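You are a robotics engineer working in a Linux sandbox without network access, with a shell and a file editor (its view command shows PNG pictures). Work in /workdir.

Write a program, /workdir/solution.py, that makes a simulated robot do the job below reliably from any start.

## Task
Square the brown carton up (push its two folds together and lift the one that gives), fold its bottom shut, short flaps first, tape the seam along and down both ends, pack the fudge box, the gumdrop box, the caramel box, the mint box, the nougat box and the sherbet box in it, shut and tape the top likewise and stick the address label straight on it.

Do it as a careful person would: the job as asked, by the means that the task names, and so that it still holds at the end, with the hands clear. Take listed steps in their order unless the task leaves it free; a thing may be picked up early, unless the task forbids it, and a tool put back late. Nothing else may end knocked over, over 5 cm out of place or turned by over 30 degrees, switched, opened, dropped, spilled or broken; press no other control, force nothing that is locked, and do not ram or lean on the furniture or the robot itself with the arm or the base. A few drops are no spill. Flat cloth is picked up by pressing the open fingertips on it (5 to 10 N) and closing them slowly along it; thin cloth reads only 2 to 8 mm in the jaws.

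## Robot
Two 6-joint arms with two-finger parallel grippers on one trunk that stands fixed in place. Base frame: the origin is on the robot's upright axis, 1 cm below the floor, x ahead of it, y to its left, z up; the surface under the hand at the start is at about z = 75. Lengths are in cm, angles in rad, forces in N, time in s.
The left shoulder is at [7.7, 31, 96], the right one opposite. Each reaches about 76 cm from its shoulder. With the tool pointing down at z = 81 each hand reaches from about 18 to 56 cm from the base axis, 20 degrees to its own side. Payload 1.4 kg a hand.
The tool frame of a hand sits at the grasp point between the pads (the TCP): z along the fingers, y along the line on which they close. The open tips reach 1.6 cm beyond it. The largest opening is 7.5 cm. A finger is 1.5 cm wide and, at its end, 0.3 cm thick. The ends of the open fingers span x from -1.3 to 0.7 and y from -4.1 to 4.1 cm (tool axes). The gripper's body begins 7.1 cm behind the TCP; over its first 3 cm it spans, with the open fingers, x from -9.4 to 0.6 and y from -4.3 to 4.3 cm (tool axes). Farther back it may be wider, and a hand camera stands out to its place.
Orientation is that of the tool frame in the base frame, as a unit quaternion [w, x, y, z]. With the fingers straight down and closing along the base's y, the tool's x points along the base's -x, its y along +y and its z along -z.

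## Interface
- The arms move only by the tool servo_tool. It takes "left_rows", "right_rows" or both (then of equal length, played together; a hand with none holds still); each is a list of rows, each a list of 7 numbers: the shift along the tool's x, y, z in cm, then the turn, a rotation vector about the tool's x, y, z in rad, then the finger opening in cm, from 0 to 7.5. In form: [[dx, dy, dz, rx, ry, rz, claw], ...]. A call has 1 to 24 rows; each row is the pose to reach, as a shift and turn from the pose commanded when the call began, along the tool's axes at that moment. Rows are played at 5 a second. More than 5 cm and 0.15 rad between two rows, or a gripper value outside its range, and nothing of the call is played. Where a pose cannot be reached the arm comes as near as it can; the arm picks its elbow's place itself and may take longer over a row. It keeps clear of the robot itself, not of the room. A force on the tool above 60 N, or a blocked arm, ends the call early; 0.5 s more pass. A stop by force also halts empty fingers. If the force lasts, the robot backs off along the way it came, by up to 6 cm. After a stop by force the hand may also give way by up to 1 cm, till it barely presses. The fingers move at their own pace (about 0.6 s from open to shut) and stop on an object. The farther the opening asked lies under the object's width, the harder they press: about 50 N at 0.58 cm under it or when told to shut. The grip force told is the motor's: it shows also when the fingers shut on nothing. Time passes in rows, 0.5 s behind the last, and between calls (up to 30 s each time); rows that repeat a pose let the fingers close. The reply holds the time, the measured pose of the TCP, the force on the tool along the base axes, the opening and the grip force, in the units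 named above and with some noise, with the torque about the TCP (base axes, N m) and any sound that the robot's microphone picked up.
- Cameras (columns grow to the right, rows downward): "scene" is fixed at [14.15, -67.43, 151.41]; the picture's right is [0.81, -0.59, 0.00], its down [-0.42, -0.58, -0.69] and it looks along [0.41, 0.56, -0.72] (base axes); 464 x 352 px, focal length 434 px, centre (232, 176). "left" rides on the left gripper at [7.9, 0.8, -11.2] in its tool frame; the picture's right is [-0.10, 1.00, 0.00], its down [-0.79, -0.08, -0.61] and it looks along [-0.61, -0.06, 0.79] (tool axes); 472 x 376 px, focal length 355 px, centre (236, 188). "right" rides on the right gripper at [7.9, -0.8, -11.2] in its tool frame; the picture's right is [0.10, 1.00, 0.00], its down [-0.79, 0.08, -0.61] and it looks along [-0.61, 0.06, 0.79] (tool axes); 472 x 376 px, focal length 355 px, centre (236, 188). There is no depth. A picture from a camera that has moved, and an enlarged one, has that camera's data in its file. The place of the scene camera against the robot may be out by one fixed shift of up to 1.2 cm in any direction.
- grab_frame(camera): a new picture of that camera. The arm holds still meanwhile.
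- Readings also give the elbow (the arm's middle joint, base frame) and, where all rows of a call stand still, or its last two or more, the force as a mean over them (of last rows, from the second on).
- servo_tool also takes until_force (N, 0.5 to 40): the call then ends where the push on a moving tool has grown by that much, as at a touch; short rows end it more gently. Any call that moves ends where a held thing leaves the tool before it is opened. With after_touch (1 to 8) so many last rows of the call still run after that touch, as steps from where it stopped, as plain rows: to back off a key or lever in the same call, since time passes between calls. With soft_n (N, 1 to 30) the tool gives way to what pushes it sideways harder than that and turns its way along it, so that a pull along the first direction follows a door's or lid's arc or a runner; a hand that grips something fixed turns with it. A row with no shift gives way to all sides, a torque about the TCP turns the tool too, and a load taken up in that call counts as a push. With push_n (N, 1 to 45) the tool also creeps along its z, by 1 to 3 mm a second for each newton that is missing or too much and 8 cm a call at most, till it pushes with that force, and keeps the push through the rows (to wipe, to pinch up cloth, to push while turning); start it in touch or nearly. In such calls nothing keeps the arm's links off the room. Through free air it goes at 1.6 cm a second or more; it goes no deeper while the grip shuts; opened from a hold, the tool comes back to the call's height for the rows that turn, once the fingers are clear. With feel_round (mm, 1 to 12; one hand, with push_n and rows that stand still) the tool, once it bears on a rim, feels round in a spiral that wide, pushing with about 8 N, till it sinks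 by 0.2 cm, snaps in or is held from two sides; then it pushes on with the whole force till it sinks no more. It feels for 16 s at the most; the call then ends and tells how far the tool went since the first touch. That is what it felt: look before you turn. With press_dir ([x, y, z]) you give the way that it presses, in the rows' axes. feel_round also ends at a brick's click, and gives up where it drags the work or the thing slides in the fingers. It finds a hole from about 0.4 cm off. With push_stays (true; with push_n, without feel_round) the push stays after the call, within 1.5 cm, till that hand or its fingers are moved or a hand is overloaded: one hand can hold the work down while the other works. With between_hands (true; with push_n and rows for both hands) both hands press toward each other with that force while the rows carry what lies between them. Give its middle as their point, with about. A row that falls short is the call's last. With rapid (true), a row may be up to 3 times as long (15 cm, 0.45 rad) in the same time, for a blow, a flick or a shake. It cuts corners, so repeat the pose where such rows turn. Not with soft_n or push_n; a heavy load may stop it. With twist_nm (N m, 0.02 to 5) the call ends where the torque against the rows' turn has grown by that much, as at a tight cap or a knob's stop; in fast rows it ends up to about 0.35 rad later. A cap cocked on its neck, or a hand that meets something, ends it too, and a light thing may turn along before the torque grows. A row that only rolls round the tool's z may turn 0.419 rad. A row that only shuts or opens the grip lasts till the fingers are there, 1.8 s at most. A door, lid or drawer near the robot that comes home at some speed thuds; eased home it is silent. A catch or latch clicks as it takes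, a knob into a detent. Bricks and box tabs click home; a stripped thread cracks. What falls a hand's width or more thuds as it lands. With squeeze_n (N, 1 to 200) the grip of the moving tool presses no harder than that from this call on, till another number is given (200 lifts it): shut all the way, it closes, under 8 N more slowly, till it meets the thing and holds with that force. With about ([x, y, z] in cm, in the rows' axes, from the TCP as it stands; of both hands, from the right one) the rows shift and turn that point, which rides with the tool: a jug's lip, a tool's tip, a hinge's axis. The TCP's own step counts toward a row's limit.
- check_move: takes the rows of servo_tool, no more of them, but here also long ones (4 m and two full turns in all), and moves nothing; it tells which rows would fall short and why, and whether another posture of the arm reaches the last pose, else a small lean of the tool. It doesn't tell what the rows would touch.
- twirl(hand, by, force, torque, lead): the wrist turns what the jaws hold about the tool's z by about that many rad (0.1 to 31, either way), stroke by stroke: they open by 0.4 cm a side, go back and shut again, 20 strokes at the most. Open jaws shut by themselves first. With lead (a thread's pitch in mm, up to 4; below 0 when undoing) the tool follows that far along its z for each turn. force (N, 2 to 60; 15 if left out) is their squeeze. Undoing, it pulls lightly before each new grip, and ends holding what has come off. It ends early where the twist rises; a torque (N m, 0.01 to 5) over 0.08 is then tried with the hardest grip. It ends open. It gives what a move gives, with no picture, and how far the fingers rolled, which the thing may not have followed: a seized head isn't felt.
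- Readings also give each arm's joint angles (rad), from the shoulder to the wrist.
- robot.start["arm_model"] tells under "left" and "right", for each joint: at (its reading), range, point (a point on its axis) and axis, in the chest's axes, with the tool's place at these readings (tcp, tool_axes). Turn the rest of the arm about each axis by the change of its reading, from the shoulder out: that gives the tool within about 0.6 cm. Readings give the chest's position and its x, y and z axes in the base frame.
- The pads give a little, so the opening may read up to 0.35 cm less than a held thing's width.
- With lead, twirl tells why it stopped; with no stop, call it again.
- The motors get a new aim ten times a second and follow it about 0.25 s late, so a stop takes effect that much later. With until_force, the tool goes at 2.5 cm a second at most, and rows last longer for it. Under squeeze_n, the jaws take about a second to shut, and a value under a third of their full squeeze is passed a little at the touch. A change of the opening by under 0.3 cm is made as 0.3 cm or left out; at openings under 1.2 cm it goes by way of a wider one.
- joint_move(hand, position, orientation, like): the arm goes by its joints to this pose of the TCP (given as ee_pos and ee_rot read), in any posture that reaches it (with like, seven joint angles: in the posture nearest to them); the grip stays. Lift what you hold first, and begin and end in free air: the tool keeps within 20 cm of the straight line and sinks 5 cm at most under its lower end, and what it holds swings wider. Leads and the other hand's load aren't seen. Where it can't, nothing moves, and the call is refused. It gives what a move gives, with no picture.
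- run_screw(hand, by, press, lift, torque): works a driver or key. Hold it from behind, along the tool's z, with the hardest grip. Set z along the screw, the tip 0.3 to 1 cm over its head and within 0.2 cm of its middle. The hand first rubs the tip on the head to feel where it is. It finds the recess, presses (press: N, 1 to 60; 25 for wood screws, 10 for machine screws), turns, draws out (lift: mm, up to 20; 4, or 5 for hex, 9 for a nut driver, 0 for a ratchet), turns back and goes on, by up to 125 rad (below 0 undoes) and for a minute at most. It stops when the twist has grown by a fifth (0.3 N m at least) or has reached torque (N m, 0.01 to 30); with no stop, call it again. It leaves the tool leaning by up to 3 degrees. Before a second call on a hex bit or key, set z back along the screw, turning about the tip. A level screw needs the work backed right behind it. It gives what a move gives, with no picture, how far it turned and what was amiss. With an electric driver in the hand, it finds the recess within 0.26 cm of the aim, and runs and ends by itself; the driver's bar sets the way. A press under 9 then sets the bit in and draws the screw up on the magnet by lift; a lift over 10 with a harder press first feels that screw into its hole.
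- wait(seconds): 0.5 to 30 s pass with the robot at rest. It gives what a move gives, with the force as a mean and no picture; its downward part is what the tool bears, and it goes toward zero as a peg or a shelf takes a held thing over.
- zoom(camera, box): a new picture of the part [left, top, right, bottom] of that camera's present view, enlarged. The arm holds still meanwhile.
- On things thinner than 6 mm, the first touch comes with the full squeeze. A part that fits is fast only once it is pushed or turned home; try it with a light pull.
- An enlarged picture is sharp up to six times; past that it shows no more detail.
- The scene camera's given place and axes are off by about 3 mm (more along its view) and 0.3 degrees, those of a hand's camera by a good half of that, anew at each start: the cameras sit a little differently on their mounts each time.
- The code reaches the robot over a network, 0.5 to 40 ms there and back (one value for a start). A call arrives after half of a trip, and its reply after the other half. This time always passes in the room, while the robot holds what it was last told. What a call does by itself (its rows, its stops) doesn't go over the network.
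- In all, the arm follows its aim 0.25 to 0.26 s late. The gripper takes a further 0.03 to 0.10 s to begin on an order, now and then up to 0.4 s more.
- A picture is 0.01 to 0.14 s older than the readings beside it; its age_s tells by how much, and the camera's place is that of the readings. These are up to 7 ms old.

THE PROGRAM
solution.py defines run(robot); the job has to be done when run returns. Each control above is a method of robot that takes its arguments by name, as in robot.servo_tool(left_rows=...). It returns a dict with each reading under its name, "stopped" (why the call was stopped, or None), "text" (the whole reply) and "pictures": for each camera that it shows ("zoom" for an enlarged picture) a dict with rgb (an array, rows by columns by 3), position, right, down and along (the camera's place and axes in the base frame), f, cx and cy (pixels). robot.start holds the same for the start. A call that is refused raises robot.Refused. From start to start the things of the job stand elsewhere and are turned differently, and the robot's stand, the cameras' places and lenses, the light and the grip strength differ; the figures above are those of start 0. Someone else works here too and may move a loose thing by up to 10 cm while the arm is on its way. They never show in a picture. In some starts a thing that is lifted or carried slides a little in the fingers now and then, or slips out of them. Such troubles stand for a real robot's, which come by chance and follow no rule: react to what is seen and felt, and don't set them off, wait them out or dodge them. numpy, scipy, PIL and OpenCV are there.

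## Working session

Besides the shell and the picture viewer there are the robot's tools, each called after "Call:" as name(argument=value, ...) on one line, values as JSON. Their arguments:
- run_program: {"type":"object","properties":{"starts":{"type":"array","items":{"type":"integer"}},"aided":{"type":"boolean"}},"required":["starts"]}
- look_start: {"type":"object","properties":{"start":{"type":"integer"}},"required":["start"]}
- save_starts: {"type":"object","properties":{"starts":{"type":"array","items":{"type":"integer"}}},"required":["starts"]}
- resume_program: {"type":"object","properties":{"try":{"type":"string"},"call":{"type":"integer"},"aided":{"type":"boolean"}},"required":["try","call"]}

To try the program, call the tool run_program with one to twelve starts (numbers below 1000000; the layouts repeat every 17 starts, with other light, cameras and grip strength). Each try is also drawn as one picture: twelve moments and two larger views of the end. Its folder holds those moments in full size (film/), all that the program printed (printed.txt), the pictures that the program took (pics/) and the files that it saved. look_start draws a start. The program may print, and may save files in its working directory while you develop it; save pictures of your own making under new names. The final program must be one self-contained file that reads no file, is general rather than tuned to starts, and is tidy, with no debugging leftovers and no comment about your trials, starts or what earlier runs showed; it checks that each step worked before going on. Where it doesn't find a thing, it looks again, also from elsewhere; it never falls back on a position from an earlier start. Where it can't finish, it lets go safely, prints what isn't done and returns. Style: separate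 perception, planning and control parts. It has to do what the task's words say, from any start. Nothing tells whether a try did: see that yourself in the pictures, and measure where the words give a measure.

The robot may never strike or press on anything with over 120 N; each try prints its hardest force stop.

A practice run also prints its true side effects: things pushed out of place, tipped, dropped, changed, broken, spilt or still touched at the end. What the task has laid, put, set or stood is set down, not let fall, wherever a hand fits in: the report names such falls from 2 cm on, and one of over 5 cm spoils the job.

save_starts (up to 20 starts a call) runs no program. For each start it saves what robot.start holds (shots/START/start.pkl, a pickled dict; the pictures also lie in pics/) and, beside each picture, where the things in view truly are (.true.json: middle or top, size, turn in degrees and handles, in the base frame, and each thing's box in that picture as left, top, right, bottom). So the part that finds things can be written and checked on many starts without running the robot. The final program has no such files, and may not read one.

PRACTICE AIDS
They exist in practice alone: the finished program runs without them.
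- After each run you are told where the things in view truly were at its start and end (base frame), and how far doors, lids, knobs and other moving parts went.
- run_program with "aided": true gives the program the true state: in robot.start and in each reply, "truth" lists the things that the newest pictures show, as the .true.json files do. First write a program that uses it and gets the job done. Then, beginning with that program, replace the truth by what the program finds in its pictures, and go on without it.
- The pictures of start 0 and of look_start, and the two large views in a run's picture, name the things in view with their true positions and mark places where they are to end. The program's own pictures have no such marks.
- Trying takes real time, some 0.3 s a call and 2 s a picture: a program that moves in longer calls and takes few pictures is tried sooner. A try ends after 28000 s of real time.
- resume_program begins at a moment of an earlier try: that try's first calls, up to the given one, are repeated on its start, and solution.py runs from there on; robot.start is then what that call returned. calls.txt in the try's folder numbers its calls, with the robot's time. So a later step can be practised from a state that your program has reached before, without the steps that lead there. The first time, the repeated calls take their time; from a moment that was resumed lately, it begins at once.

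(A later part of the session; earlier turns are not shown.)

Call:
run_program(starts=[171,173,174,175,179,142,182,183,184,185,186,187], aided=true)

```text
start 171: the program ran to its end; ended at 1213 s after 811 calls; force stops 0; side effects: none; picture: runs/118_start171/film.png
truly, at the start (base frame, cm): brown carton middle [46.5, -4.1, 74.3], turned -95.0 degrees; fudge box middle [42.2, 34.6, 75.9], turned 44.0 degrees; brown carton inside top [42.1, -3.7, 83.0], turned -95.0 degrees; gumdrop box middle [64.3, 24.8, 75.6], turned 28.0 degrees; caramel box middle [53.7, 21.0, 75.8], turned -161.0 degrees; mint box middle [40.2, 19.8, 75.3], turned 95.0 degrees; nougat box middle [65.6, -2.1, 75.6], turned 171.0 degrees; sherbet box middle [74.4, 9.6, 75.7], turned -69.0 degrees; address label middle [61.4, -41.0, 81.7], turned -95.0 degrees; brown carton front bottom flap middle [37.2, -3.3, 74.3], turned to 0.0 degrees (shut 90.0, open 0.0); brown carton left bottom flap middle [37.8, 0.2, 75.0], turned to 0.0 degrees (shut 90.0, open 0.0); brown carton back bottom flap middle [35.7, -20.2, 75.3], turned to 0.0 degrees (shut 90.0, open 0.0); brown carton left wall middle [46.8, -0.6, 75.0], turned to 2.0 degrees (shut 90.0, open 0.0); brown carton back wall middle [45.0, -21.0, 75.3], turned to 178.0 degrees (shut 90.0, open 0.0); brown carton front top flap middle [55.8, -4.9, 74.3], turned to 0.0 degrees (shut 90.0, open 0.0); brown carton left top flap middle [55.8, -1.4, 75.0], turned to 0.0 degrees (shut 90.0, open 0.0)
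truly, at the end (base frame, cm): brown carton middle [35.9, -25.6, 87.8], turned -28.0 degrees; fudge box middle [42.2, 34.6, 75.9], turned 44.0 degrees; brown carton inside top [40.0, -18.0, 92.3], turned -28.0 degrees; gumdrop box middle [64.3, 24.9, 75.6], turned 28.0 degrees; caramel box middle [51.8, 22.2, 75.8], turned -172.0 degrees; mint box middle [48.8, 46.8, 75.3], turned 111.0 degrees; nougat box middle [38.3, 45.4, 75.6], turned -71.0 degrees; sherbet box middle [52.0, 34.6, 75.7], turned -84.0 degrees; address label middle [61.4, -41.0, 81.7], turned -95.0 degrees; brown carton front bottom flap middle [35.9, -25.7, 97.2], turned to -1.3 degrees (shut 90.0, open 0.0); brown carton left bottom flap middle [33.3, -14.5, 91.9], turned to 97.0 degrees (shut 90.0, open 0.0); brown carton left wall middle [29.6, -12.4, 87.8], turned to 87.7 degrees (shut 90.0, open 0.0); brown carton back bottom flap middle [43.4, -13.1, 96.2], turned to 40.2 degrees (shut 90.0, open 0.0); brown carton right bottom flap middle [47.3, -21.7, 92.1], turned to 95.5 degrees (shut 90.0, open 0.0); brown carton front top flap middle [35.9, -25.6, 78.4], turned to 0.4 degrees (shut 90.0, open 0.0); brown carton right wall middle [51.0, -23.9, 87.8], turned to 87.7 degrees (shut 90.0, open 0.0)
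truly, parts that move: brown carton front bottom flap turns from 90 (shut) to 0 (open) degrees: 0 at the start, -3.2 to 0.5 on the way, -1.3 at the end; brown carton left bottom flap turns from 90 (shut) to 0 (open) degrees: 0 at the start, -0.3 to 161.4 on the way, 97 at the end; brown carton back bottom flap turns from 90 (shut) to 0 (open) degrees: 0 at the start, -20.6 to 73.3 on the way, 40.2 at the end; brown carton left wall turns from 90 (shut) to 0 (open) degrees: 2 at the start, 2 to 132.2 on the way, 87.7 at the end; brown carton back wall turns from 90 (shut) to 0 (open) degrees: 178 at the start, 45 to 178 on the way, 92.3 at the end; brown carton front top flap turns from 90 (shut) to 0 (open) degrees: 0 at the start, 0 to 0.9 on the way, 0.4 at the end; brown carton left top flap turns from 90 (shut) to 0 (open) degrees: 0 at the start, 0 to 0.3 on the way, 0.3 at the end; brown carton right bottom flap turns from 90 (shut) to 0 (open) degrees: -0 at the start, -0.1 to 159.3 on the way, 95.5 at the end
196 Trying again: the fingers do not catch the nougat box
212 Trying again: the fingers do not catch the nougat box
269 Trying again: a move was cut short (stopped in row 3 (left hand): the held thing left the tool; the commanded pose is now the measured one)
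317 Trying again: a move was cut short (stopped in row 4 (left hand): the held thing left the tool; the commanded pose is now the measured one)
444 Trying again: a move was cut short (stopped in row 3 (left hand): the held thing left the tool; the commanded pose is now the measured one)
501 Trying again: a move was cut short (stopped in row 3 (left hand): the held thing left the tool; the commanded pose is now the measured one)
753 Trying again: the flap was out of reach
790 Trying again: the flap was out of reach
FAILED fold the long bottom flaps 810 Trouble('it did not work in several tries') until:2424 < shape:2714 < fold_long_flap:3102 < fold_far_flap:3105 < fold_long_bottom_flaps:3121

start 173: the program ran to its end; ended at 2188 s after 1247 calls; force stops 0; side effects: none; picture: runs/118_start173/film.png
truly, at the start (base frame, cm): brown carton middle [49.7, 18.0, 75.0], turned -86.0 degrees; fudge box middle [40.7, 34.8, 76.5], turned 86.0 degrees; brown carton inside top [45.2, 17.6, 83.7], turned -86.0 degrees; gumdrop box middle [27.9, 14.9, 76.2], turned -171.0 degrees; caramel box middle [46.1, 46.8, 76.4], turned -153.0 degrees; mint box middle [56.2, 37.7, 75.9], turned 46.0 degrees; nougat box middle [30.0, 36.3, 76.2], turned -84.0 degrees; sherbet box middle [57.1, 48.2, 76.3], turned -173.0 degrees; address label middle [69.7, -22.1, 82.3], turned -104.0 degrees; brown carton back bottom flap middle [41.6, 0.3, 76.0], turned to 0.0 degrees (shut 90.0, open 0.0); brown carton right bottom flap middle [42.2, -3.1, 75.3], turned to -0.0 degrees (shut 90.0, open 0.0); brown carton left bottom flap middle [40.4, 20.8, 75.7], turned to 0.0 degrees (shut 90.0, open 0.0); brown carton front bottom flap middle [40.3, 17.3, 75.0],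 turned to 0.0 degrees (shut 90.0, open 0.0); brown carton back wall middle [50.9, 1.0, 76.0], turned to 178.0 degrees (shut 90.0, open 0.0); brown carton left wall middle [49.4, 21.5, 75.7], turned to 2.0 degrees (shut 90.0, open 0.0); brown carton left top flap middle [58.4, 22.1, 75.7], turned to 0.0 degrees (shut 90.0, open 0.0)
truly, at the end (base frame, cm): brown carton middle [53.1, -5.1, 80.0], turned -23.0 degrees; address label middle [47.4, -17.9, 85.3], turned -116.0 degrees
truly, parts that move: brown carton back bottom flap turns from 90 (shut) to 0 (open) degrees: 0 at the start, -24.7 to 90.4 on the way, 90 at the end; brown carton right bottom flap turns from 90 (shut) to 0 (open) degrees: -0 at the start, -0.1 to 157.9 on the way, 89.7 at the end; brown carton left bottom flap turns from 90 (shut) to 0 (open) degrees: 0 at the start, -0.4 to 162.6 on the way, 89.7 at the end; brown carton front bottom flap turns from 90 (shut) to 0 (open) degrees: 0 at the start, -2.7 to 90.5 on the way, 90 at the end; brown carton back wall turns from 90 (shut) to 0 (open) degrees: 178 at the start, 45 to 178 on the way, 91.2 at the end; brown carton left wall turns from 90 (shut) to 0 (open) degrees: 2 at the start, 2 to 133.8 on the way, 88.8 at the end; brown carton left top flap turns from 90 (shut) to 0 (open) degrees: 0 at the start, -34 to 138.9 on the way, 89.7 at the end; brown carton back top flap turns from 90 (shut) to 0 (open) degrees: 0 at the start, -1 to 90.3 on the way, 90 at the end
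305 Trying again: a move was cut short (stopped in row 12 (left hand): the arm was blocked (hand on something outside); the commanded pose is now the measured one)
322 Trying again: there is no way to pinch the flap
335 Trying again: there is no way to pinch the flap
651 Trying again: the caramel box has been moved
814 Trying again: a move was cut short (stopped in row 6 (left hand): the held thing left the tool; the commanded pose is now the measured one)
END  T(49.9,-13.0,-22) t0 c89 bt90 ft90 lt90 label [-0.5 -5.3  5.3] -3.3 [85.3, 85.3] gun (array([-0.4,  0.3,  0. ]), 0.0)

start 174: the program ran to its end; ended at 2421 s after 1394 calls; force stops 0; side effects: none; picture: runs/118_start174/film.png
truly, at the start (base frame, cm): brown carton middle [40.3, -9.7, 74.9], turned -92.0 degrees; fudge box middle [31.1, 8.1, 76.5], turned 19.0 degrees; brown carton inside top [35.8, -9.5, 83.5], turned -92.0 degrees; gumdrop box middle [43.0, 9.1, 76.1], turned -100.0 degrees; caramel box middle [63.5, -10.9, 76.4], turned -90.0 degrees; mint box middle [44.9, 27.9, 75.8], turned -153.0 degrees; nougat box middle [60.0, 2.7, 76.1], turned 16.0 degrees; sherbet box middle [55.2, 23.7, 76.3], turned 161.0 degrees; address label middle [56.9, -45.9, 82.2], turned -92.0 degrees; brown carton front bottom flap middle [30.9, -9.3, 74.9], turned to 0.0 degrees (shut 90.0, open 0.0); brown carton left bottom flap middle [31.4, -5.8, 75.6], turned to 0.0 degrees (shut 90.0, open 0.0); brown carton back bottom flap middle [30.2, -26.3, 75.8], turned to 0.0 degrees (shut 90.0, open 0.0); brown carton left wall middle [40.4, -6.2, 75.6], turned to 2.0 degrees (shut 90.0, open 0.0); brown carton back wall middle [39.6, -26.7, 75.8], turned to 178.0 degrees (shut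 90.0, open 0.0); brown carton front top flap middle [49.6, -10.0, 74.9], turned to 0.0 degrees (shut 90.0, open 0.0); brown carton left top flap middle [49.4, -6.5, 75.6], turned to 0.0 degrees (shut 90.0, open 0.0)
truly, at the end (base frame, cm): brown carton middle [50.5, 1.1, 79.9], turned -39.0 degrees; address label middle [43.3, -8.7, 85.2], turned 52.0 degrees
truly, parts that move: brown carton front bottom flap turns from 90 (shut) to 0 (open) degrees: 0 at the start, -21.4 to 90.5 on the way, 90 at the end; brown carton left bottom flap turns from 90 (shut) to 0 (open) degrees: 0 at the start, -1.1 to 159.1 on the way, 89.7 at the end; brown carton back bottom flap turns from 90 (shut) to 0 (open) degrees: 0 at the start, -22.3 to 90.6 on the way, 90 at the end; brown carton left wall turns from 90 (shut) to 0 (open) degrees: 2 at the start, 2 to 107.1 on the way, 88.8 at the end; brown carton back wall turns from 90 (shut) to 0 (open) degrees: 178 at the start, 45 to 178 on the way, 91.2 at the end; brown carton front top flap turns from 90 (shut) to 0 (open) degrees: 0 at the start, -19.4 to 90.4 on the way, 90 at the end; brown carton left top flap turns from 90 (shut) to 0 (open) degrees: 0 at the start, -34.2 to 156.9 on the way, 93.9 at the end; brown carton back top flap turns from 90 (shut) to 0 (open) degrees: 0 at the start, -19.6 to 90.3 on the way, 90 at the end
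774 Trying again: the fingers do not meet the fudge box
END  T(44.9,-6.0,-39) t0 c89 bt90 ft90 lt94 label [ 0.4 -3.5  5.3] 0.9 [85.2, 85.2] gun (array([0.6, 0.1, 0. ]), 1.0)

start 175: the program ran to its end; ended at 2166 s after 1164 calls; force stops 0; side effects: none; picture: runs/118_start175/film.png
truly, at the start (base frame, cm): brown carton middle [40.7, -2.2, 73.2], turned -99.0 degrees; fudge box middle [30.1, 22.2, 74.8], turned -6.0 degrees; brown carton inside top [36.3, -1.5, 81.9], turned -99.0 degrees; gumdrop box middle [50.8, 30.2, 74.5], turned 107.0 degrees; caramel box middle [59.4, 40.2, 74.7], turned -50.0 degrees; mint box middle [41.8, 18.7, 74.2], turned 125.0 degrees; nougat box middle [55.7, 12.1, 74.5], turned -103.0 degrees; sherbet box middle [64.7, 26.7, 74.6], turned -10.0 degrees; address label middle [59.1, -38.4, 80.5], turned -84.0 degrees; brown carton back bottom flap middle [28.7, -17.5, 74.2], turned to 0.0 degrees (shut 90.0, open 0.0); brown carton front bottom flap middle [31.4, -0.7, 73.2], turned to 0.0 degrees (shut 90.0, open 0.0); brown carton left bottom flap middle [32.4, 2.7, 73.9], turned to 0.0 degrees (shut 90.0, open 0.0); brown carton back wall middle [37.9, -19.0, 74.2], turned to 178.0 degrees (shut 90.0, open 0.0); brown carton left wall middle [41.3, 1.3, 73.9], turned to 2.0 degrees (shut 90.0, open 0.0); brown carton back top flap middle [47.2, -20.5, 74.2], turned to 0.0 degrees (shut 90.0, open 0.0); brown carton front top flap middle [49.9, -3.7, 73.2], turned to 0.0 degrees (shut 90.0, open 0.0)
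truly, at the end (base frame, cm): brown carton middle [50.7, 0.9, 78.3], turned -34.0 degrees; address label middle [43.2, -9.3, 83.5], turned 56.0 degrees
truly, parts that move: brown carton back bottom flap turns from 90 (shut) to 0 (open) degrees: 0 at the start, -22.8 to 90.4 on the way, 90 at the end; brown carton front bottom flap turns from 90 (shut) to 0 (open) degrees: 0 at the start, -4.4 to 90.5 on the way, 90 at the end; brown carton left bottom flap turns from 90 (shut) to 0 (open) degrees: 0 at the start, -0.1 to 158.6 on the way, 89.7 at the end; brown carton back wall turns from 90 (shut) to 0 (open) degrees: 178 at the start, 45 to 178 on the way, 90 at the end; brown carton left wall turns from 90 (shut) to 0 (open) degrees: 2 at the start, 2 to 109.2 on the way, 90 at the end; brown carton back top flap turns from 90 (shut) to 0 (open) degrees: 0 at the start, -2.6 to 90.3 on the way, 90 at the end; brown carton front top flap turns from 90 (shut) to 0 (open) degrees: 0 at the start, -15.3 to 90.3 on the way, 89.8 at the end; brown carton left top flap turns from 90 (shut) to 0 (open) degrees: 0 at the start, -33.6 to 135.3 on the way, 89.7 at the end
END  T(45.8,-6.5,-34) t0 c90 bt90 ft90 lt90 label [-0.5 -4.   5.2] 0.0 [83.5, 83.6] gun (array([0.3, 0.4, 0. ]), 0.0)

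start 179: the program ran to its end; ended at 2539 s after 1513 calls; force stops 0; side effects: none; picture: runs/118_start179/film.png
truly, at the start (base frame, cm): brown carton middle [47.4, -7.9, 73.6], turned -95.0 degrees; fudge box middle [37.1, 10.5, 75.2], turned 0.0 degrees; brown carton inside top [43.0, -7.5, 82.3], turned -95.0 degrees; gumdrop box middle [39.6, 21.1, 74.9], turned -3.0 degrees; caramel box middle [49.8, 20.9, 75.1], turned 105.0 degrees; mint box middle [71.9, 11.1, 74.6], turned -58.0 degrees; nougat box middle [51.1, 11.0, 74.9], turned 88.0 degrees; sherbet box middle [52.2, 33.8, 75.0], turned -160.0 degrees; address label middle [70.2, -36.0, 81.0], turned -91.0 degrees; brown carton front bottom flap middle [38.1, -7.1, 73.6], turned to 0.0 degrees (shut 90.0, open 0.0); brown carton back bottom flap middle [36.6, -24.0, 74.6], turned to 0.0 degrees (shut 90.0, open 0.0); brown carton left bottom flap middle [38.8, -3.6, 74.3], turned to 0.0 degrees (shut 90.0, open 0.0); brown carton right bottom flap middle [36.7, -27.5, 73.9], turned to -0.0 degrees (shut 90.0, open 0.0); brown carton back wall middle [46.0, -24.8, 74.6], turned to 178.0 degrees (shut 90.0, open 0.0); brown carton left wall middle [47.7, -4.4, 74.3], turned to 2.0 degrees (shut 90.0, open 0.0); brown carton right wall middle [45.7, -28.3, 73.9], turned to 2.0 degrees (shut 90.0, open 0.0)
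truly, at the end (base frame, cm): brown carton middle [51.8, 0.2, 78.7], turned -38.0 degrees; address label middle [44.2, -10.0, 83.9], turned 54.0 degrees
truly, parts that move: brown carton front bottom flap turns from 90 (shut) to 0 (open) degrees: 0 at the start, -3.2 to 90.4 on the way, 90 at the end; brown carton back bottom flap turns from 90 (shut) to 0 (open) degrees: 0 at the start, -21.1 to 90.6 on the way, 90 at the end; brown carton left bottom flap turns from 90 (shut) to 0 (open) degrees: 0 at the start, -1.3 to 159.3 on the way, 89.7 at the end; brown carton right bottom flap turns from 90 (shut) to 0 (open) degrees: -0 at the start, -0.2 to 163.7 on the way, 89.7 at the end; brown carton back wall turns from 90 (shut) to 0 (open) degrees: 178 at the start, 45 to 178 on the way, 91.5 at the end; brown carton left wall turns from 90 (shut) to 0 (open) degrees: 2 at the start, 2 to 127.7 on the way, 88.5 at the end; brown carton right wall turns from 90 (shut) to 0 (open) degrees: 2 at the start, 2 to 135 on the way, 88.5 at the end; brown carton left top flap turns from 90 (shut) to 0 (open) degrees: 0 at the start, -34.4 to 149.8 on the way, 89.9 at the end
197 Trying again: something lies where the caramel box is to go
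219 Trying again: the caramel box has been moved
277 Trying again: something lies where the caramel box is to go
397 Trying again: a move was cut short (stopped in row 5 (left hand): the held thing left the tool; the commanded pose is now the measured one)
1137 Trying again: a move was cut short (stopped in row 5 (left hand): the held thing left the tool; the commanded pose is now the measured one)
END  T(46.8,-6.2,-38) t0 c88 bt90 ft90 lt90 rt90 label [ 0.  -4.   5.2] 1.6 [83.9, 84.0] gun (array([-0.1, -0.4,  0. ]), 1.0)

start 142: the program ran to its end; ended at 2222 s after 1333 calls; force stops 0; side effects: none; picture: runs/118_start142/film.png
truly, at the start (base frame, cm): brown carton middle [45.2, -4.4, 74.2], turned -111.0 degrees; fudge box middle [27.3, 17.7, 75.6], turned -115.0 degrees; brown carton inside top [41.0, -2.8, 82.8], turned -111.0 degrees; gumdrop box middle [29.5, 27.8, 75.3], turned -112.0 degrees; caramel box middle [41.0, 22.1, 75.5], turned -98.0 degrees; mint box middle [63.0, 19.7, 75.0], turned -176.0 degrees; nougat box middle [50.8, 17.8, 75.3], turned -84.0 degrees; sherbet box middle [41.2, 35.2, 75.4], turned 2.0 degrees; address label middle [64.1, -36.0, 81.5], turned -113.0 degrees; brown carton back bottom flap middle [30.4, -16.9, 75.1], turned to 0.0 degrees (shut 90.0, open 0.0); brown carton right bottom flap middle [29.5, -20.4, 74.5], turned to -0.0 degrees (shut 90.0, open 0.0); brown carton back wall middle [39.2, -20.3, 75.1], turned to 178.0 degrees (shut 90.0, open 0.0); brown carton front bottom flap middle [36.4, -1.0, 74.2], turned to 0.0 degrees (shut 90.0, open 0.0); brown carton right wall middle [37.9, -23.6, 74.5], turned to 2.0 degrees (shut 90.0, open 0.0); brown carton left bottom flap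 middle [38.0, 2.1, 74.8], turned to 0.0 degrees (shut 90.0, open 0.0); brown carton left wall middle [46.4, -1.1, 74.8], turned to 2.0 degrees (shut 90.0, open 0.0)
truly, at the end (base frame, cm): brown carton middle [47.0, 17.4, 79.2], turned -4.0 degrees; address label middle [46.7, 4.8, 84.5], turned -94.0 degrees
truly, parts that move: brown carton back bottom flap turns from 90 (shut) to 0 (open) degrees: 0 at the start, -24.4 to 90.4 on the way, 90 at the end; brown carton right bottom flap turns from 90 (shut) to 0 (open) degrees: -0 at the start, -0.2 to 160.3 on the way, 89.7 at the end; brown carton back wall turns from 90 (shut) to 0 (open) degrees: 178 at the start, 45 to 178 on the way, 90.9 at the end; brown carton front bottom flap turns from 90 (shut) to 0 (open) degrees: 0 at the start, -3 to 90.5 on the way, 90 at the end; brown carton right wall turns from 90 (shut) to 0 (open) degrees: 2 at the start, 2 to 135 on the way, 89.1 at the end; brown carton left bottom flap turns from 90 (shut) to 0 (open) degrees: 0 at the start, -0.1 to 161.3 on the way, 90.7 at the end; brown carton left wall turns from 90 (shut) to 0 (open) degrees: 2 at the start, 2 to 132.4 on the way, 89.1 at the end; brown carton left top flap turns from 90 (shut) to 0 (open) degrees: 0 at the start, -34.1 to 135.3 on the way, 89.9 at the end
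120 Trying again: a move was cut short (stopped in row 9 (left hand): the held thing left the tool; the commanded pose is now the measured one)
251 Trying again: a move was cut short (stopped in row 5 (left hand): the held thing left the tool; the commanded pose is now the measured one)
365 Trying again: a move was cut short (stopped in row 12 (left hand): the held thing left the tool; the commanded pose is now the measured one)
END  T(46.7,8.9,-3) t0 c89 bt90 ft90 lt90 rt90 label [ 0.4 -3.9  5.3] -0.2 [84.4, 84.5] gun (array([0.3, 0. , 0. ]), 3.0)

start 182: the program ran to its end; ended at 2387 s after 1375 calls; force stops 0; side effects: none; picture: runs/118_start182/film.png
truly, at the start (base frame, cm): fudge box middle [34.0, 10.4, 75.9], turned 105.0 degrees; brown carton inside top [29.7, -14.2, 83.1], turned -96.0 degrees; gumdrop box middle [49.0, 21.6, 75.6], turned -122.0 degrees; caramel box middle [59.3, -8.4, 75.8], turned -159.0 degrees; mint box middle [60.1, 9.9, 75.3], turned -52.0 degrees; nougat box middle [27.5, 20.9, 75.6], turned 156.0 degrees; sherbet box middle [51.2, 4.9, 75.7], turned 179.0 degrees; address label middle [48.0, -51.9, 81.7], turned -96.0 degrees; brown carton back wall middle [32.2, -31.5, 75.4], turned to 178.0 degrees (shut 90.0, open 0.0); brown carton back bottom flap middle [22.9, -30.5, 75.4], turned to 0.0 degrees (shut 90.0, open 0.0); brown carton right wall middle [31.8, -35.0, 74.7], turned to 2.0 degrees (shut 90.0, open 0.0); brown carton left wall middle [34.5, -11.2, 75.1], turned to 2.0 degrees (shut 90.0, open 0.0); brown carton front bottom flap middle [24.8, -13.6, 74.4], turned to 0.0 degrees (shut 90.0, open 0.0); brown carton back top flap middle [41.5, -32.6, 75.4], turned to 0.0 degrees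 (shut 90.0, open 0.0); brown carton right bottom flap middle [22.9, -34.0, 74.7], turned to -0.0 degrees (shut 90.0, open 0.0); brown carton left bottom flap middle [25.6, -10.2, 75.1], turned to 0.0 degrees (shut 90.0, open 0.0)
truly, at the end (base frame, cm): brown carton middle [48.4, 3.1, 79.4], turned -39.0 degrees; address label middle [41.3, -7.1, 84.7], turned 53.0 degrees
truly, parts that move: brown carton back wall turns from 90 (shut) to 0 (open) degrees: 178 at the start, 45 to 178 on the way, 91.5 at the end; brown carton back bottom flap turns from 90 (shut) to 0 (open) degrees: 0 at the start, -22.7 to 90.5 on the way, 90 at the end; brown carton right wall turns from 90 (shut) to 0 (open) degrees: 2 at the start, 2 to 135 on the way, 88.5 at the end; brown carton left wall turns from 90 (shut) to 0 (open) degrees: 2 at the start, 2 to 134.4 on the way, 88.5 at the end; brown carton front bottom flap turns from 90 (shut) to 0 (open) degrees: 0 at the start, -4.1 to 90.4 on the way, 90 at the end; brown carton back top flap turns from 90 (shut) to 0 (open) degrees: 0 at the start, -19.9 to 90.3 on the way, 90.1 at the end; brown carton right bottom flap turns from 90 (shut) to 0 (open) degrees: -0 at the start, -0.1 to 156.9 on the way, 89.7 at the end; brown carton left bottom flap turns from 90 (shut) to 0 (open) degrees: 0 at the start, -0.7 to 158.4 on the way, 89.7 at the end
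246 Trying again: the mint box has been moved
340 Trying again: a move was cut short (stopped in row 5 (left hand): the held thing left the tool; the commanded pose is now the measured one)
382 Trying again: a move was cut short (stopped in row 5 (left hand): the held thing left the tool; the commanded pose is now the measured one)
END  T(43.7,-3.6,-39) t0 c88 bt90 ft90 lt97 rt90 label [ 0.6 -3.7  5.3] 1.5 [84.7, 84.8] gun (array([ 0.3, -0.1,  0. ]), 1.0)

start 183: the program ran to its end; ended at 2284 s after 1271 calls; force stops 0; side effects: none; picture: runs/118_start183/film.png
truly, at the start (base frame, cm): brown carton middle [40.6, -4.5, 73.3], turned -95.0 degrees; fudge box middle [58.2, 24.9, 74.7], turned 73.0 degrees; brown carton inside top [36.2, -4.1, 81.9], turned -95.0 degrees; gumdrop box middle [30.4, 27.7, 74.4], turned 48.0 degrees; caramel box middle [35.7, 16.3, 74.6], turned -63.0 degrees; mint box middle [46.1, 28.1, 74.2], turned 93.0 degrees; nougat box middle [65.1, 12.2, 74.4], turned 136.0 degrees; sherbet box middle [58.8, -7.6, 74.5], turned -169.0 degrees; address label middle [55.5, -41.4, 80.6], turned -95.0 degrees; brown carton back bottom flap middle [29.8, -20.6, 74.2], turned to 0.0 degrees (shut 90.0, open 0.0); brown carton front bottom flap middle [31.3, -3.7, 73.3], turned to 0.0 degrees (shut 90.0, open 0.0); brown carton left bottom flap middle [32.0, -0.2, 74.0], turned to 0.0 degrees (shut 90.0, open 0.0); brown carton back wall middle [39.2, -21.4, 74.2], turned to 178.0 degrees (shut 90.0, open 0.0); brown carton right bottom flap middle [29.9, -24.1, 73.6], turned to -0.0 degrees (shut 90.0, open 0.0); brown carton left wall middle [40.9, -1.0, 74.0], turned to 2.0 degrees (shut 90.0, open 0.0); brown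 carton right wall middle [38.9, -24.9, 73.6], turned to 2.0 degrees (shut 90.0, open 0.0)
truly, at the end (base frame, cm): brown carton middle [49.9, -0.3, 78.3], turned -37.0 degrees; address label middle [42.6, -10.7, 83.6], turned -127.0 degrees
truly, parts that move: brown carton back bottom flap turns from 90 (shut) to 0 (open) degrees: 0 at the start, -28.2 to 90.6 on the way, 90 at the end; brown carton front bottom flap turns from 90 (shut) to 0 (open) degrees: 0 at the start, -29.9 to 90.5 on the way, 90 at the end; brown carton left bottom flap turns from 90 (shut) to 0 (open) degrees: 0 at the start, -0.1 to 157.6 on the way, 89.7 at the end; brown carton back wall turns from 90 (shut) to 0 (open) degrees: 178 at the start, 45 to 178 on the way, 90.8 at the end; brown carton right bottom flap turns from 90 (shut) to 0 (open) degrees: -0 at the start, -0.2 to 161.1 on the way, 89.7 at the end; brown carton left wall turns from 90 (shut) to 0 (open) degrees: 2 at the start, 2 to 108.3 on the way, 89.2 at the end; brown carton right wall turns from 90 (shut) to 0 (open) degrees: 2 at the start, 2 to 135 on the way, 89.2 at the end; brown carton left top flap turns from 90 (shut) to 0 (open) degrees: 0 at the start, -34.8 to 156.8 on the way, 93.8 at the end
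END  T(45.3,-7.1,-37) t0 c89 bt90 ft90 lt94 rt90 label [ 0.4 -4.   5.3] 0.1 [83.6, 83.6] gun (array([-0.1,  0.1,  0. ]), 1.0)

start 184: the program ran to its end; ended at 2344 s after 1299 calls; force stops 0; side effects: none; picture: runs/118_start184/film.png
truly, at the start (base frame, cm): brown carton middle [48.8, -2.9, 74.6], turned -87.0 degrees; fudge box middle [53.2, 22.4, 76.0], turned -127.0 degrees; brown carton inside top [44.4, -3.1, 83.3], turned -87.0 degrees; gumdrop box middle [42.6, 36.7, 75.8], turned -137.0 degrees; caramel box middle [61.4, 36.7, 76.0], turned -79.0 degrees; mint box middle [39.3, 25.2, 75.5], turned -94.0 degrees; nougat box middle [67.9, 14.8, 75.8], turned -3.0 degrees; sherbet box middle [72.3, 2.1, 75.9], turned -174.0 degrees; address label middle [68.4, -37.6, 82.0], turned -87.0 degrees; brown carton front bottom flap middle [39.4, -3.3, 74.6], turned to 0.0 degrees (shut 90.0, open 0.0); brown carton left bottom flap middle [39.7, 0.2, 75.3], turned to 0.0 degrees (shut 90.0, open 0.0); brown carton back bottom flap middle [40.2, -20.3, 75.6], turned to 0.0 degrees (shut 90.0, open 0.0); brown carton left wall middle [48.7, 0.6, 75.3], turned to 2.0 degrees (shut 90.0, open 0.0); brown carton right bottom flap middle [40.8, -23.8, 74.9], turned to -0.0 degrees (shut 90.0, open 0.0); brown carton back wall middle [49.6, -19.9, 75.6], turned to 178.0 degrees (shut 90.0, open 0.0); brown carton left top flap middle [57.6, 1.0, 75.3], turned to 0.0 degrees (shut 90.0, open 0.0)
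truly, at the end (base frame, cm): brown carton middle [51.1, -1.7, 79.7], turned -33.0 degrees; address label middle [45.4, -12.5, 85.0], turned 57.0 degrees
truly, parts that move: brown carton front bottom flap turns from 90 (shut) to 0 (open) degrees: 0 at the start, -22 to 90.4 on the way, 90 at the end; brown carton left bottom flap turns from 90 (shut) to 0 (open) degrees: 0 at the start, -1 to 159.2 on the way, 89.7 at the end; brown carton back bottom flap turns from 90 (shut) to 0 (open) degrees: 0 at the start, -21.1 to 90.6 on the way, 90 at the end; brown carton left wall turns from 90 (shut) to 0 (open) degrees: 2 at the start, 2 to 129.2 on the way, 88.6 at the end; brown carton right bottom flap turns from 90 (shut) to 0 (open) degrees: -0 at the start, -0.2 to 158.5 on the way, 89.7 at the end; brown carton back wall turns from 90 (shut) to 0 (open) degrees: 178 at the start, 45 to 178 on the way, 91.4 at the end; brown carton left top flap turns from 90 (shut) to 0 (open) degrees: 0 at the start, -33.5 to 158.7 on the way, 94.5 at the end; brown carton front top flap turns from 90 (shut) to 0 (open) degrees: 0 at the start, -22.6 to 90.4 on the way, 89.9 at the end
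303 Trying again: the fingers do not catch the sherbet box
END  T(47.2,-8.9,-34) t0 c89 bt90 ft90 lt94 rt90 label [ 0.9 -3.5  5.3] 0.3 [84.9, 85.0] gun (array([-0.2,  0.4,  0. ]), 1.0)

start 185: the program ran to its end; ended at 2050 s after 1141 calls; force stops 0; side effects: none; picture: runs/118_start185/film.png
truly, at the start (base frame, cm): brown carton middle [33.2, 3.5, 74.8], turned -82.0 degrees; fudge box middle [32.3, 29.4, 76.3], turned -21.0 degrees; brown carton inside top [28.8, 2.9, 83.4], turned -82.0 degrees; gumdrop box middle [52.6, 30.8, 76.0], turned 96.0 degrees; caramel box middle [68.1, 30.2, 76.2], turned -135.0 degrees; mint box middle [42.2, 23.6, 75.7], turned -89.0 degrees; nougat box middle [39.2, 41.5, 76.0], turned 2.0 degrees; sherbet box middle [62.8, -7.2, 76.1], turned -81.0 degrees; address label middle [59.9, -27.2, 82.1], turned -75.0 degrees; brown carton back bottom flap middle [26.3, -14.7, 75.7], turned to 0.0 degrees (shut 90.0, open 0.0); brown carton front bottom flap middle [23.9, 2.2, 74.8], turned to 0.0 degrees (shut 90.0, open 0.0); brown carton left bottom flap middle [23.8, 5.7, 75.4], turned to 0.0 degrees (shut 90.0, open 0.0); brown carton back wall middle [35.6, -13.3, 75.7], turned to 178.0 degrees (shut 90.0, open 0.0); brown carton left wall middle [32.7, 7.0, 75.4], turned to 2.0 degrees (shut 90.0, open 0.0); brown carton left top flap middle [41.6, 8.2, 75.4], turned to 0.0 degrees (shut 90.0, open 0.0); brown carton back top flap middle [44.9, -12.0, 75.7], turned to 0.0 degrees (shut 90.0, open 0.0)
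truly, at the end (base frame, cm): brown carton middle [48.1, 3.7, 79.8], turned -40.0 degrees; address label middle [45.5, 0.3, 85.1], turned -131.0 degrees
truly, parts that move: brown carton back bottom flap turns from 90 (shut) to 0 (open) degrees: 0 at the start, -22.1 to 90.5 on the way, 90 at the end; brown carton front bottom flap turns from 90 (shut) to 0 (open) degrees: 0 at the start, -21.2 to 90.4 on the way, 90 at the end; brown carton left bottom flap turns from 90 (shut) to 0 (open) degrees: 0 at the start, 0 to 156.9 on the way, 89.7 at the end; brown carton back wall turns from 90 (shut) to 0 (open) degrees: 178 at the start, 45 to 178 on the way, 91.1 at the end; brown carton left wall turns from 90 (shut) to 0 (open) degrees: 2 at the start, 2 to 106 on the way, 88.9 at the end; brown carton left top flap turns from 90 (shut) to 0 (open) degrees: 0 at the start, -33.9 to 154.4 on the way, 92.2 at the end; brown carton back top flap turns from 90 (shut) to 0 (open) degrees: 0 at the start, -20.2 to 90.3 on the way, 89.9 at the end; brown carton front top flap turns from 90 (shut) to 0 (open) degrees: 0 at the start, -18.7 to 90.4 on the way, 90.1 at the end
END  T(42.6,-3.0,-40) t0 c89 bt90 ft90 lt92 label [0.  4.4 5.3] -0.9 [85.0, 85.1] gun (array([2. , 0.1, 0. ]), 0.0)

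start 186: the program ran to its end; ended at 2350 s after 1328 calls; force stops 0; side effects: none; picture: runs/118_start186/film.png
truly, at the start (base frame, cm): brown carton middle [40.2, -1.2, 73.9], turned -80.0 degrees; fudge box middle [34.8, 20.0, 75.5], turned -2.0 degrees; brown carton inside top [35.8, -1.9, 82.6], turned -80.0 degrees; gumdrop box middle [50.8, 34.1, 75.2], turned -110.0 degrees; caramel box middle [60.0, 11.3, 75.4], turned -106.0 degrees; mint box middle [45.3, 17.8, 74.9], turned -117.0 degrees; nougat box middle [57.4, 23.6, 75.2], turned -157.0 degrees; sherbet box middle [64.0, -6.2, 75.3], turned 159.0 degrees; address label middle [65.3, -45.4, 81.3], turned -66.0 degrees; brown carton back bottom flap middle [33.9, -19.5, 74.9], turned to 0.0 degrees (shut 90.0, open 0.0); brown carton front bottom flap middle [31.0, -2.8, 73.9], turned to 0.0 degrees (shut 90.0, open 0.0); brown carton left bottom flap middle [30.8, 0.8, 74.6], turned to 0.0 degrees (shut 90.0, open 0.0); brown carton back wall middle [43.1, -17.9, 74.9], turned to 178.0 degrees (shut 90.0, open 0.0); brown carton left wall middle [39.6, 2.3, 74.6], turned to 2.0 degrees (shut 90.0, open 0.0); brown carton back top flap middle [52.4, -16.3, 74.9], turned to 0.0 degrees (shut 90.0, open 0.0); brown carton front top flap middle [49.5, 0.4, 73.9], turned to 0.0 degrees (shut 90.0, open 0.0)
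truly, at the end (base frame, cm): brown carton middle [49.9, -1.3, 79.0], turned -39.0 degrees; address label middle [46.9, -5.1, 84.2], turned 51.0 degrees
truly, parts that move: brown carton back bottom flap turns from 90 (shut) to 0 (open) degrees: 0 at the start, -22.7 to 90.5 on the way, 90 at the end; brown carton front bottom flap turns from 90 (shut) to 0 (open) degrees: 0 at the start, -19.9 to 90.4 on the way, 90 at the end; brown carton left bottom flap turns from 90 (shut) to 0 (open) degrees: 0 at the start, -0.7 to 161.6 on the way, 89.7 at the end; brown carton back wall turns from 90 (shut) to 0 (open) degrees: 178 at the start, 45 to 178 on the way, 91.1 at the end; brown carton left wall turns from 90 (shut) to 0 (open) degrees: 2 at the start, 2 to 108.2 on the way, 88.9 at the end; brown carton back top flap turns from 90 (shut) to 0 (open) degrees: 0 at the start, -10.2 to 90.3 on the way, 89.8 at the end; brown carton front top flap turns from 90 (shut) to 0 (open) degrees: 0 at the start, -22.3 to 90.4 on the way, 90.1 at the end; brown carton left top flap turns from 90 (shut) to 0 (open) degrees: 0 at the start, -33.2 to 157.9 on the way, 94.4 at the end
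729 Trying again: a move was cut short (stopped in row 1 (left hand): the held thing left the tool; the commanded pose is now the measured one)
END  T(45.3,-7.8,-39) t0 c89 bt90 ft90 lt94 rt90 label [-0.1  3.8  5.2] -0.5 [84.2, 84.3] gun (array([0.6, 0.1, 0. ]), 1.0)

start 187: the program ran to its end; ended at 2227 s after 1199 calls; force stops 0; side effects: none; picture: runs/118_start187/film.png
truly, at the start (base frame, cm): brown carton middle [47.1, -13.5, 75.1], turned -98.0 degrees; fudge box middle [38.7, 12.8, 76.7], turned -3.0 degrees; brown carton inside top [42.6, -12.9, 83.8], turned -98.0 degrees; gumdrop box middle [43.8, 29.8, 76.4], turned -14.0 degrees; caramel box middle [67.9, 15.6, 76.6], turned -75.0 degrees; mint box middle [53.1, 19.8, 76.1], turned 42.0 degrees; nougat box middle [74.0, -3.4, 76.4], turned -162.0 degrees; sherbet box middle [66.1, 30.1, 76.5], turned 49.0 degrees; address label middle [63.0, -40.9, 82.5], turned -94.0 degrees; brown carton front bottom flap middle [37.8, -12.2, 75.1], turned to 0.0 degrees (shut 90.0, open 0.0); brown carton back bottom flap middle [35.5, -29.1, 76.1], turned to 0.0 degrees (shut 90.0, open 0.0); brown carton left bottom flap middle [38.6, -8.8, 75.8], turned to 0.0 degrees (shut 90.0, open 0.0); brown carton back wall middle [44.8, -30.3, 76.1], turned to 178.0 degrees (shut 90.0, open 0.0); brown carton left wall middle [47.5, -10.0, 75.8], turned to 2.0 degrees (shut 90.0, open 0.0); brown carton front top flap middle [56.4, -14.7, 75.1], turned to 0.0 degrees (shut 90.0, open 0.0); brown carton back top flap middle [54.1, -31.6, 76.1], turned to 0.0 degrees (shut 90.0, open 0.0)
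truly, at the end (base frame, cm): brown carton middle [51.6, -1.3, 80.2], turned -32.0 degrees; address label middle [44.9, -11.7, 85.5], turned 59.0 degrees
truly, parts that move: brown carton front bottom flap turns from 90 (shut) to 0 (open) degrees: 0 at the start, -21.6 to 90.4 on the way, 90 at the end; brown carton back bottom flap turns from 90 (shut) to 0 (open) degrees: 0 at the start, -20.3 to 90.4 on the way, 90 at the end; brown carton left bottom flap turns from 90 (shut) to 0 (open) degrees: 0 at the start, -0.4 to 160.9 on the way, 89.7 at the end; brown carton back wall turns from 90 (shut) to 0 (open) degrees: 178 at the start, 45 to 178 on the way, 91.6 at the end; brown carton left wall turns from 90 (shut) to 0 (open) degrees: 2 at the start, 2 to 131.7 on the way, 88.4 at the end; brown carton front top flap turns from 90 (shut) to 0 (open) degrees: 0 at the start, -24.2 to 90.4 on the way, 90 at the end; brown carton back top flap turns from 90 (shut) to 0 (open) degrees: 0 at the start, -13.8 to 90.3 on the way, 90 at the end; brown carton left top flap turns from 90 (shut) to 0 (open) degrees: 0 at the start, -46.7 to 160.3 on the way, 96.2 at the end
END  T(47.2,-8.3,-32) t0 c88 bt90 ft90 lt96 rt90 label [-0.3 -3.7  5.3] 1.3 [85.4, 85.5] gun (array([ 1.7, -0.3,  0. ]), 2.0)
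```

```bash
cd /workdir && ls && cat dev.json && wc -l src/*.py solution.py
```

```text
S.py
__pycache__
build
dev.json
dm
dry.py
dry2.py
dryr.py
dv.py
ed.py
exp
fake.py
lg
lk.py
mk
mont.py
pics
runs
shots
show
solution.py
src
start0
tmp
{}
   163 src/a_geometry.py
   145 src/b_arm.py
   264 src/c_things.py
   234 src/d_vision.py
   100 src/d_w_calib.py
   251 src/e_find.py
   174 src/f_planning.py
   568 src/g_plans.py
   200 src/h_control.py
   282 src/i_eyes.py
  1034 src/j_job.py
   166 src/z_dev.py
  3581 solution.py
  7162 total
```

```bash
cd /workdir && grep -v "let_go\|draw_back\|sync" runs/118_start171/log.txt | sed -n '/^#5/,$p' | cut -c1-220 | head -90
```

```text
#5 fold the short @707 5s
   710 . take_flap:6 | l tip -7.6 9.4 24.7 lag 0.1 -0.1 0.3 F 1 1 1 g4.5/0
   713 . crease:6 | l tip -7.5 2.5 20.2 lag -0.6 0.1 -2.5 F 0 -1 4 g0.3/59
   715 . crease:8 | l tip -7.5 3.4 22.4 lag -0.1 0.1 0.0 F 0 -1 -0 g0.2/60
   717 . unpinch:3 | l tip -7.6 0.3 24.8 lag 0.1 -0.0 -0.1 F -0 0 -2 g4.5/0
  723 see(43.8,-14.7,-44) c88 N-2 R96 F40 L99 | T(43.6,-14.5,-44) t0 c88 bb40 lb97 rb96
   727 . press_flap:8 | l tip -11.5 2.9 12.6 lag -0.1 -0.0 0.3 F 1 1 1 g0.0/44
   729 . press_flap:10 | l tip -8.3 1.2 26.6 lag 0.0 -0.1 0.0 F -0 -0 -2 g0.0/46
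  735 see(40.8,-19.2,-31) c89 N-2 R96 F41 L99 | T(40.7,-19.2,-29) t0 c88 bb40 lb97 rb96
   739 . take_between_tips:11 | l tip 0.1 9.2 14.9 lag -0.1 -0.4 0.3 F -0 3 0 g0.0/44 | r tip -0.1 -8.9 14.9 lag 0.1 0.1 0.3 F 1 -1 -1 g0.0/40
   740 . shift_standing:6 | l tip 2.4 14.7 15.1 lag -2.1 -3.2 0.4 F -4 3 -0 g0.0/45 | r tip -2.1 -2.7 15.1 lag 0.7 0.6 0.6 F -0 -7 -1 g0.0/39
   741 . shift_standing:9 | l tip 0.3 9.0 15.1 lag -1.4 -3.8 0.3 F 1 7 2 g0.0/44 | r tip -0.2 -8.9 15.1 lag 0.6 0.8 0.6 F 0 -8 -0 g0.0/40
   742 . shift_standing:10 | l tip -0.0 11.6 15.0 lag -0.1 0.1 0.2 F -3 -2 1 g0.0/44 | r tip -0.1 -11.9 15.0 lag 0.1 0.2 0.2 F -1 2 -1 g0.0/40
  749 see(43.9,-14.0,-45) c88 R96 F41 L99 | T(43.9,-13.8,-44) t0 c88 bb40 lb97 rb96
Trying again: the flap was out of reach
  762 see(43.9,-14.0,-44) c87 R96 F42 L99 | T(43.9,-13.8,-44) t0 c88 bb40 lb97 rb96
   765 . press_flap:8 | l tip -11.5 2.8 13.0 lag 0.1 0.1 -0.0 F 1 1 2 g0.0/46
   767 . press_flap:10 | l tip -8.1 1.1 26.8 lag 0.0 -0.1 -0.2 F 0 1 -1 g0.0/46
  772 see(40.8,-18.7,-30) c88 R96 F41 L99 | T(40.8,-18.6,-30) t0 c88 bb40 lb97 rb96
   776 . take_between_tips:11 | l tip 0.1 9.2 14.8 lag -0.1 -0.4 0.4 F 1 2 0 g0.0/38 | r tip -0.2 -8.9 15.0 lag 0.2 0.1 0.2 F 4 -3 -2 g0.0/45
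   777 . shift_standing:6 | l tip 2.8 14.4 14.9 lag -2.0 -3.3 0.6 F -4 4 0 g0.0/38 | r tip -1.9 -3.0 15.3 lag 0.6 0.5 0.4 F -0 -6 -1 g0.0/45
   778 . shift_standing:9 | l tip 0.2 9.0 15.0 lag -1.3 -3.8 0.5 F 6 9 -1 g0.0/38 | r tip -0.3 -8.9 15.2 lag 0.6 0.7 0.5 F 3 -8 -1 g0.0/45
   779 . shift_standing:10 | l tip -0.1 11.8 15.1 lag 0.0 -0.1 0.1 F -4 -2 0 g0.0/38 | r tip -0.1 -11.7 15.0 lag 0.1 -0.0 0.2 F 1 1 -1 g0.0/46
  786 see(44.0,-14.1,-44) c88 R96 F41 L99 | T(43.9,-13.9,-44) t0 c88 bb40 lb97 rb96
Trying again: the flap was out of reach
  799 see(44.0,-14.0,-44) c87 N-2 R96 F42 L99 | T(43.9,-13.9,-44) t0 c88 bb40 lb97 rb96
   802 . press_flap:8 | l tip -11.4 2.8 12.8 lag 0.0 0.0 0.1 F 2 -0 2 g0.0/46
   804 . press_flap:10 | l tip -8.1 1.2 26.5 lag 0.1 -0.1 0.1 F -1 0 -1 g0.0/46
  810 see(40.5,-18.4,-29) c88 R96 F41 L99 | T(40.5,-18.3,-28) t0 c88 bb40 lb97 rb96
FAILED fold the long bottom flaps 810 Trouble('it did not work in several tries') until:2424 < shape:2714 < fold_long_flap:3102 < fold_far_flap:3105 < fold_long_bottom_flaps:3121
   811 end T(40.5,-18.3,-28) t0 c88 bb40 lb97 rb96
```

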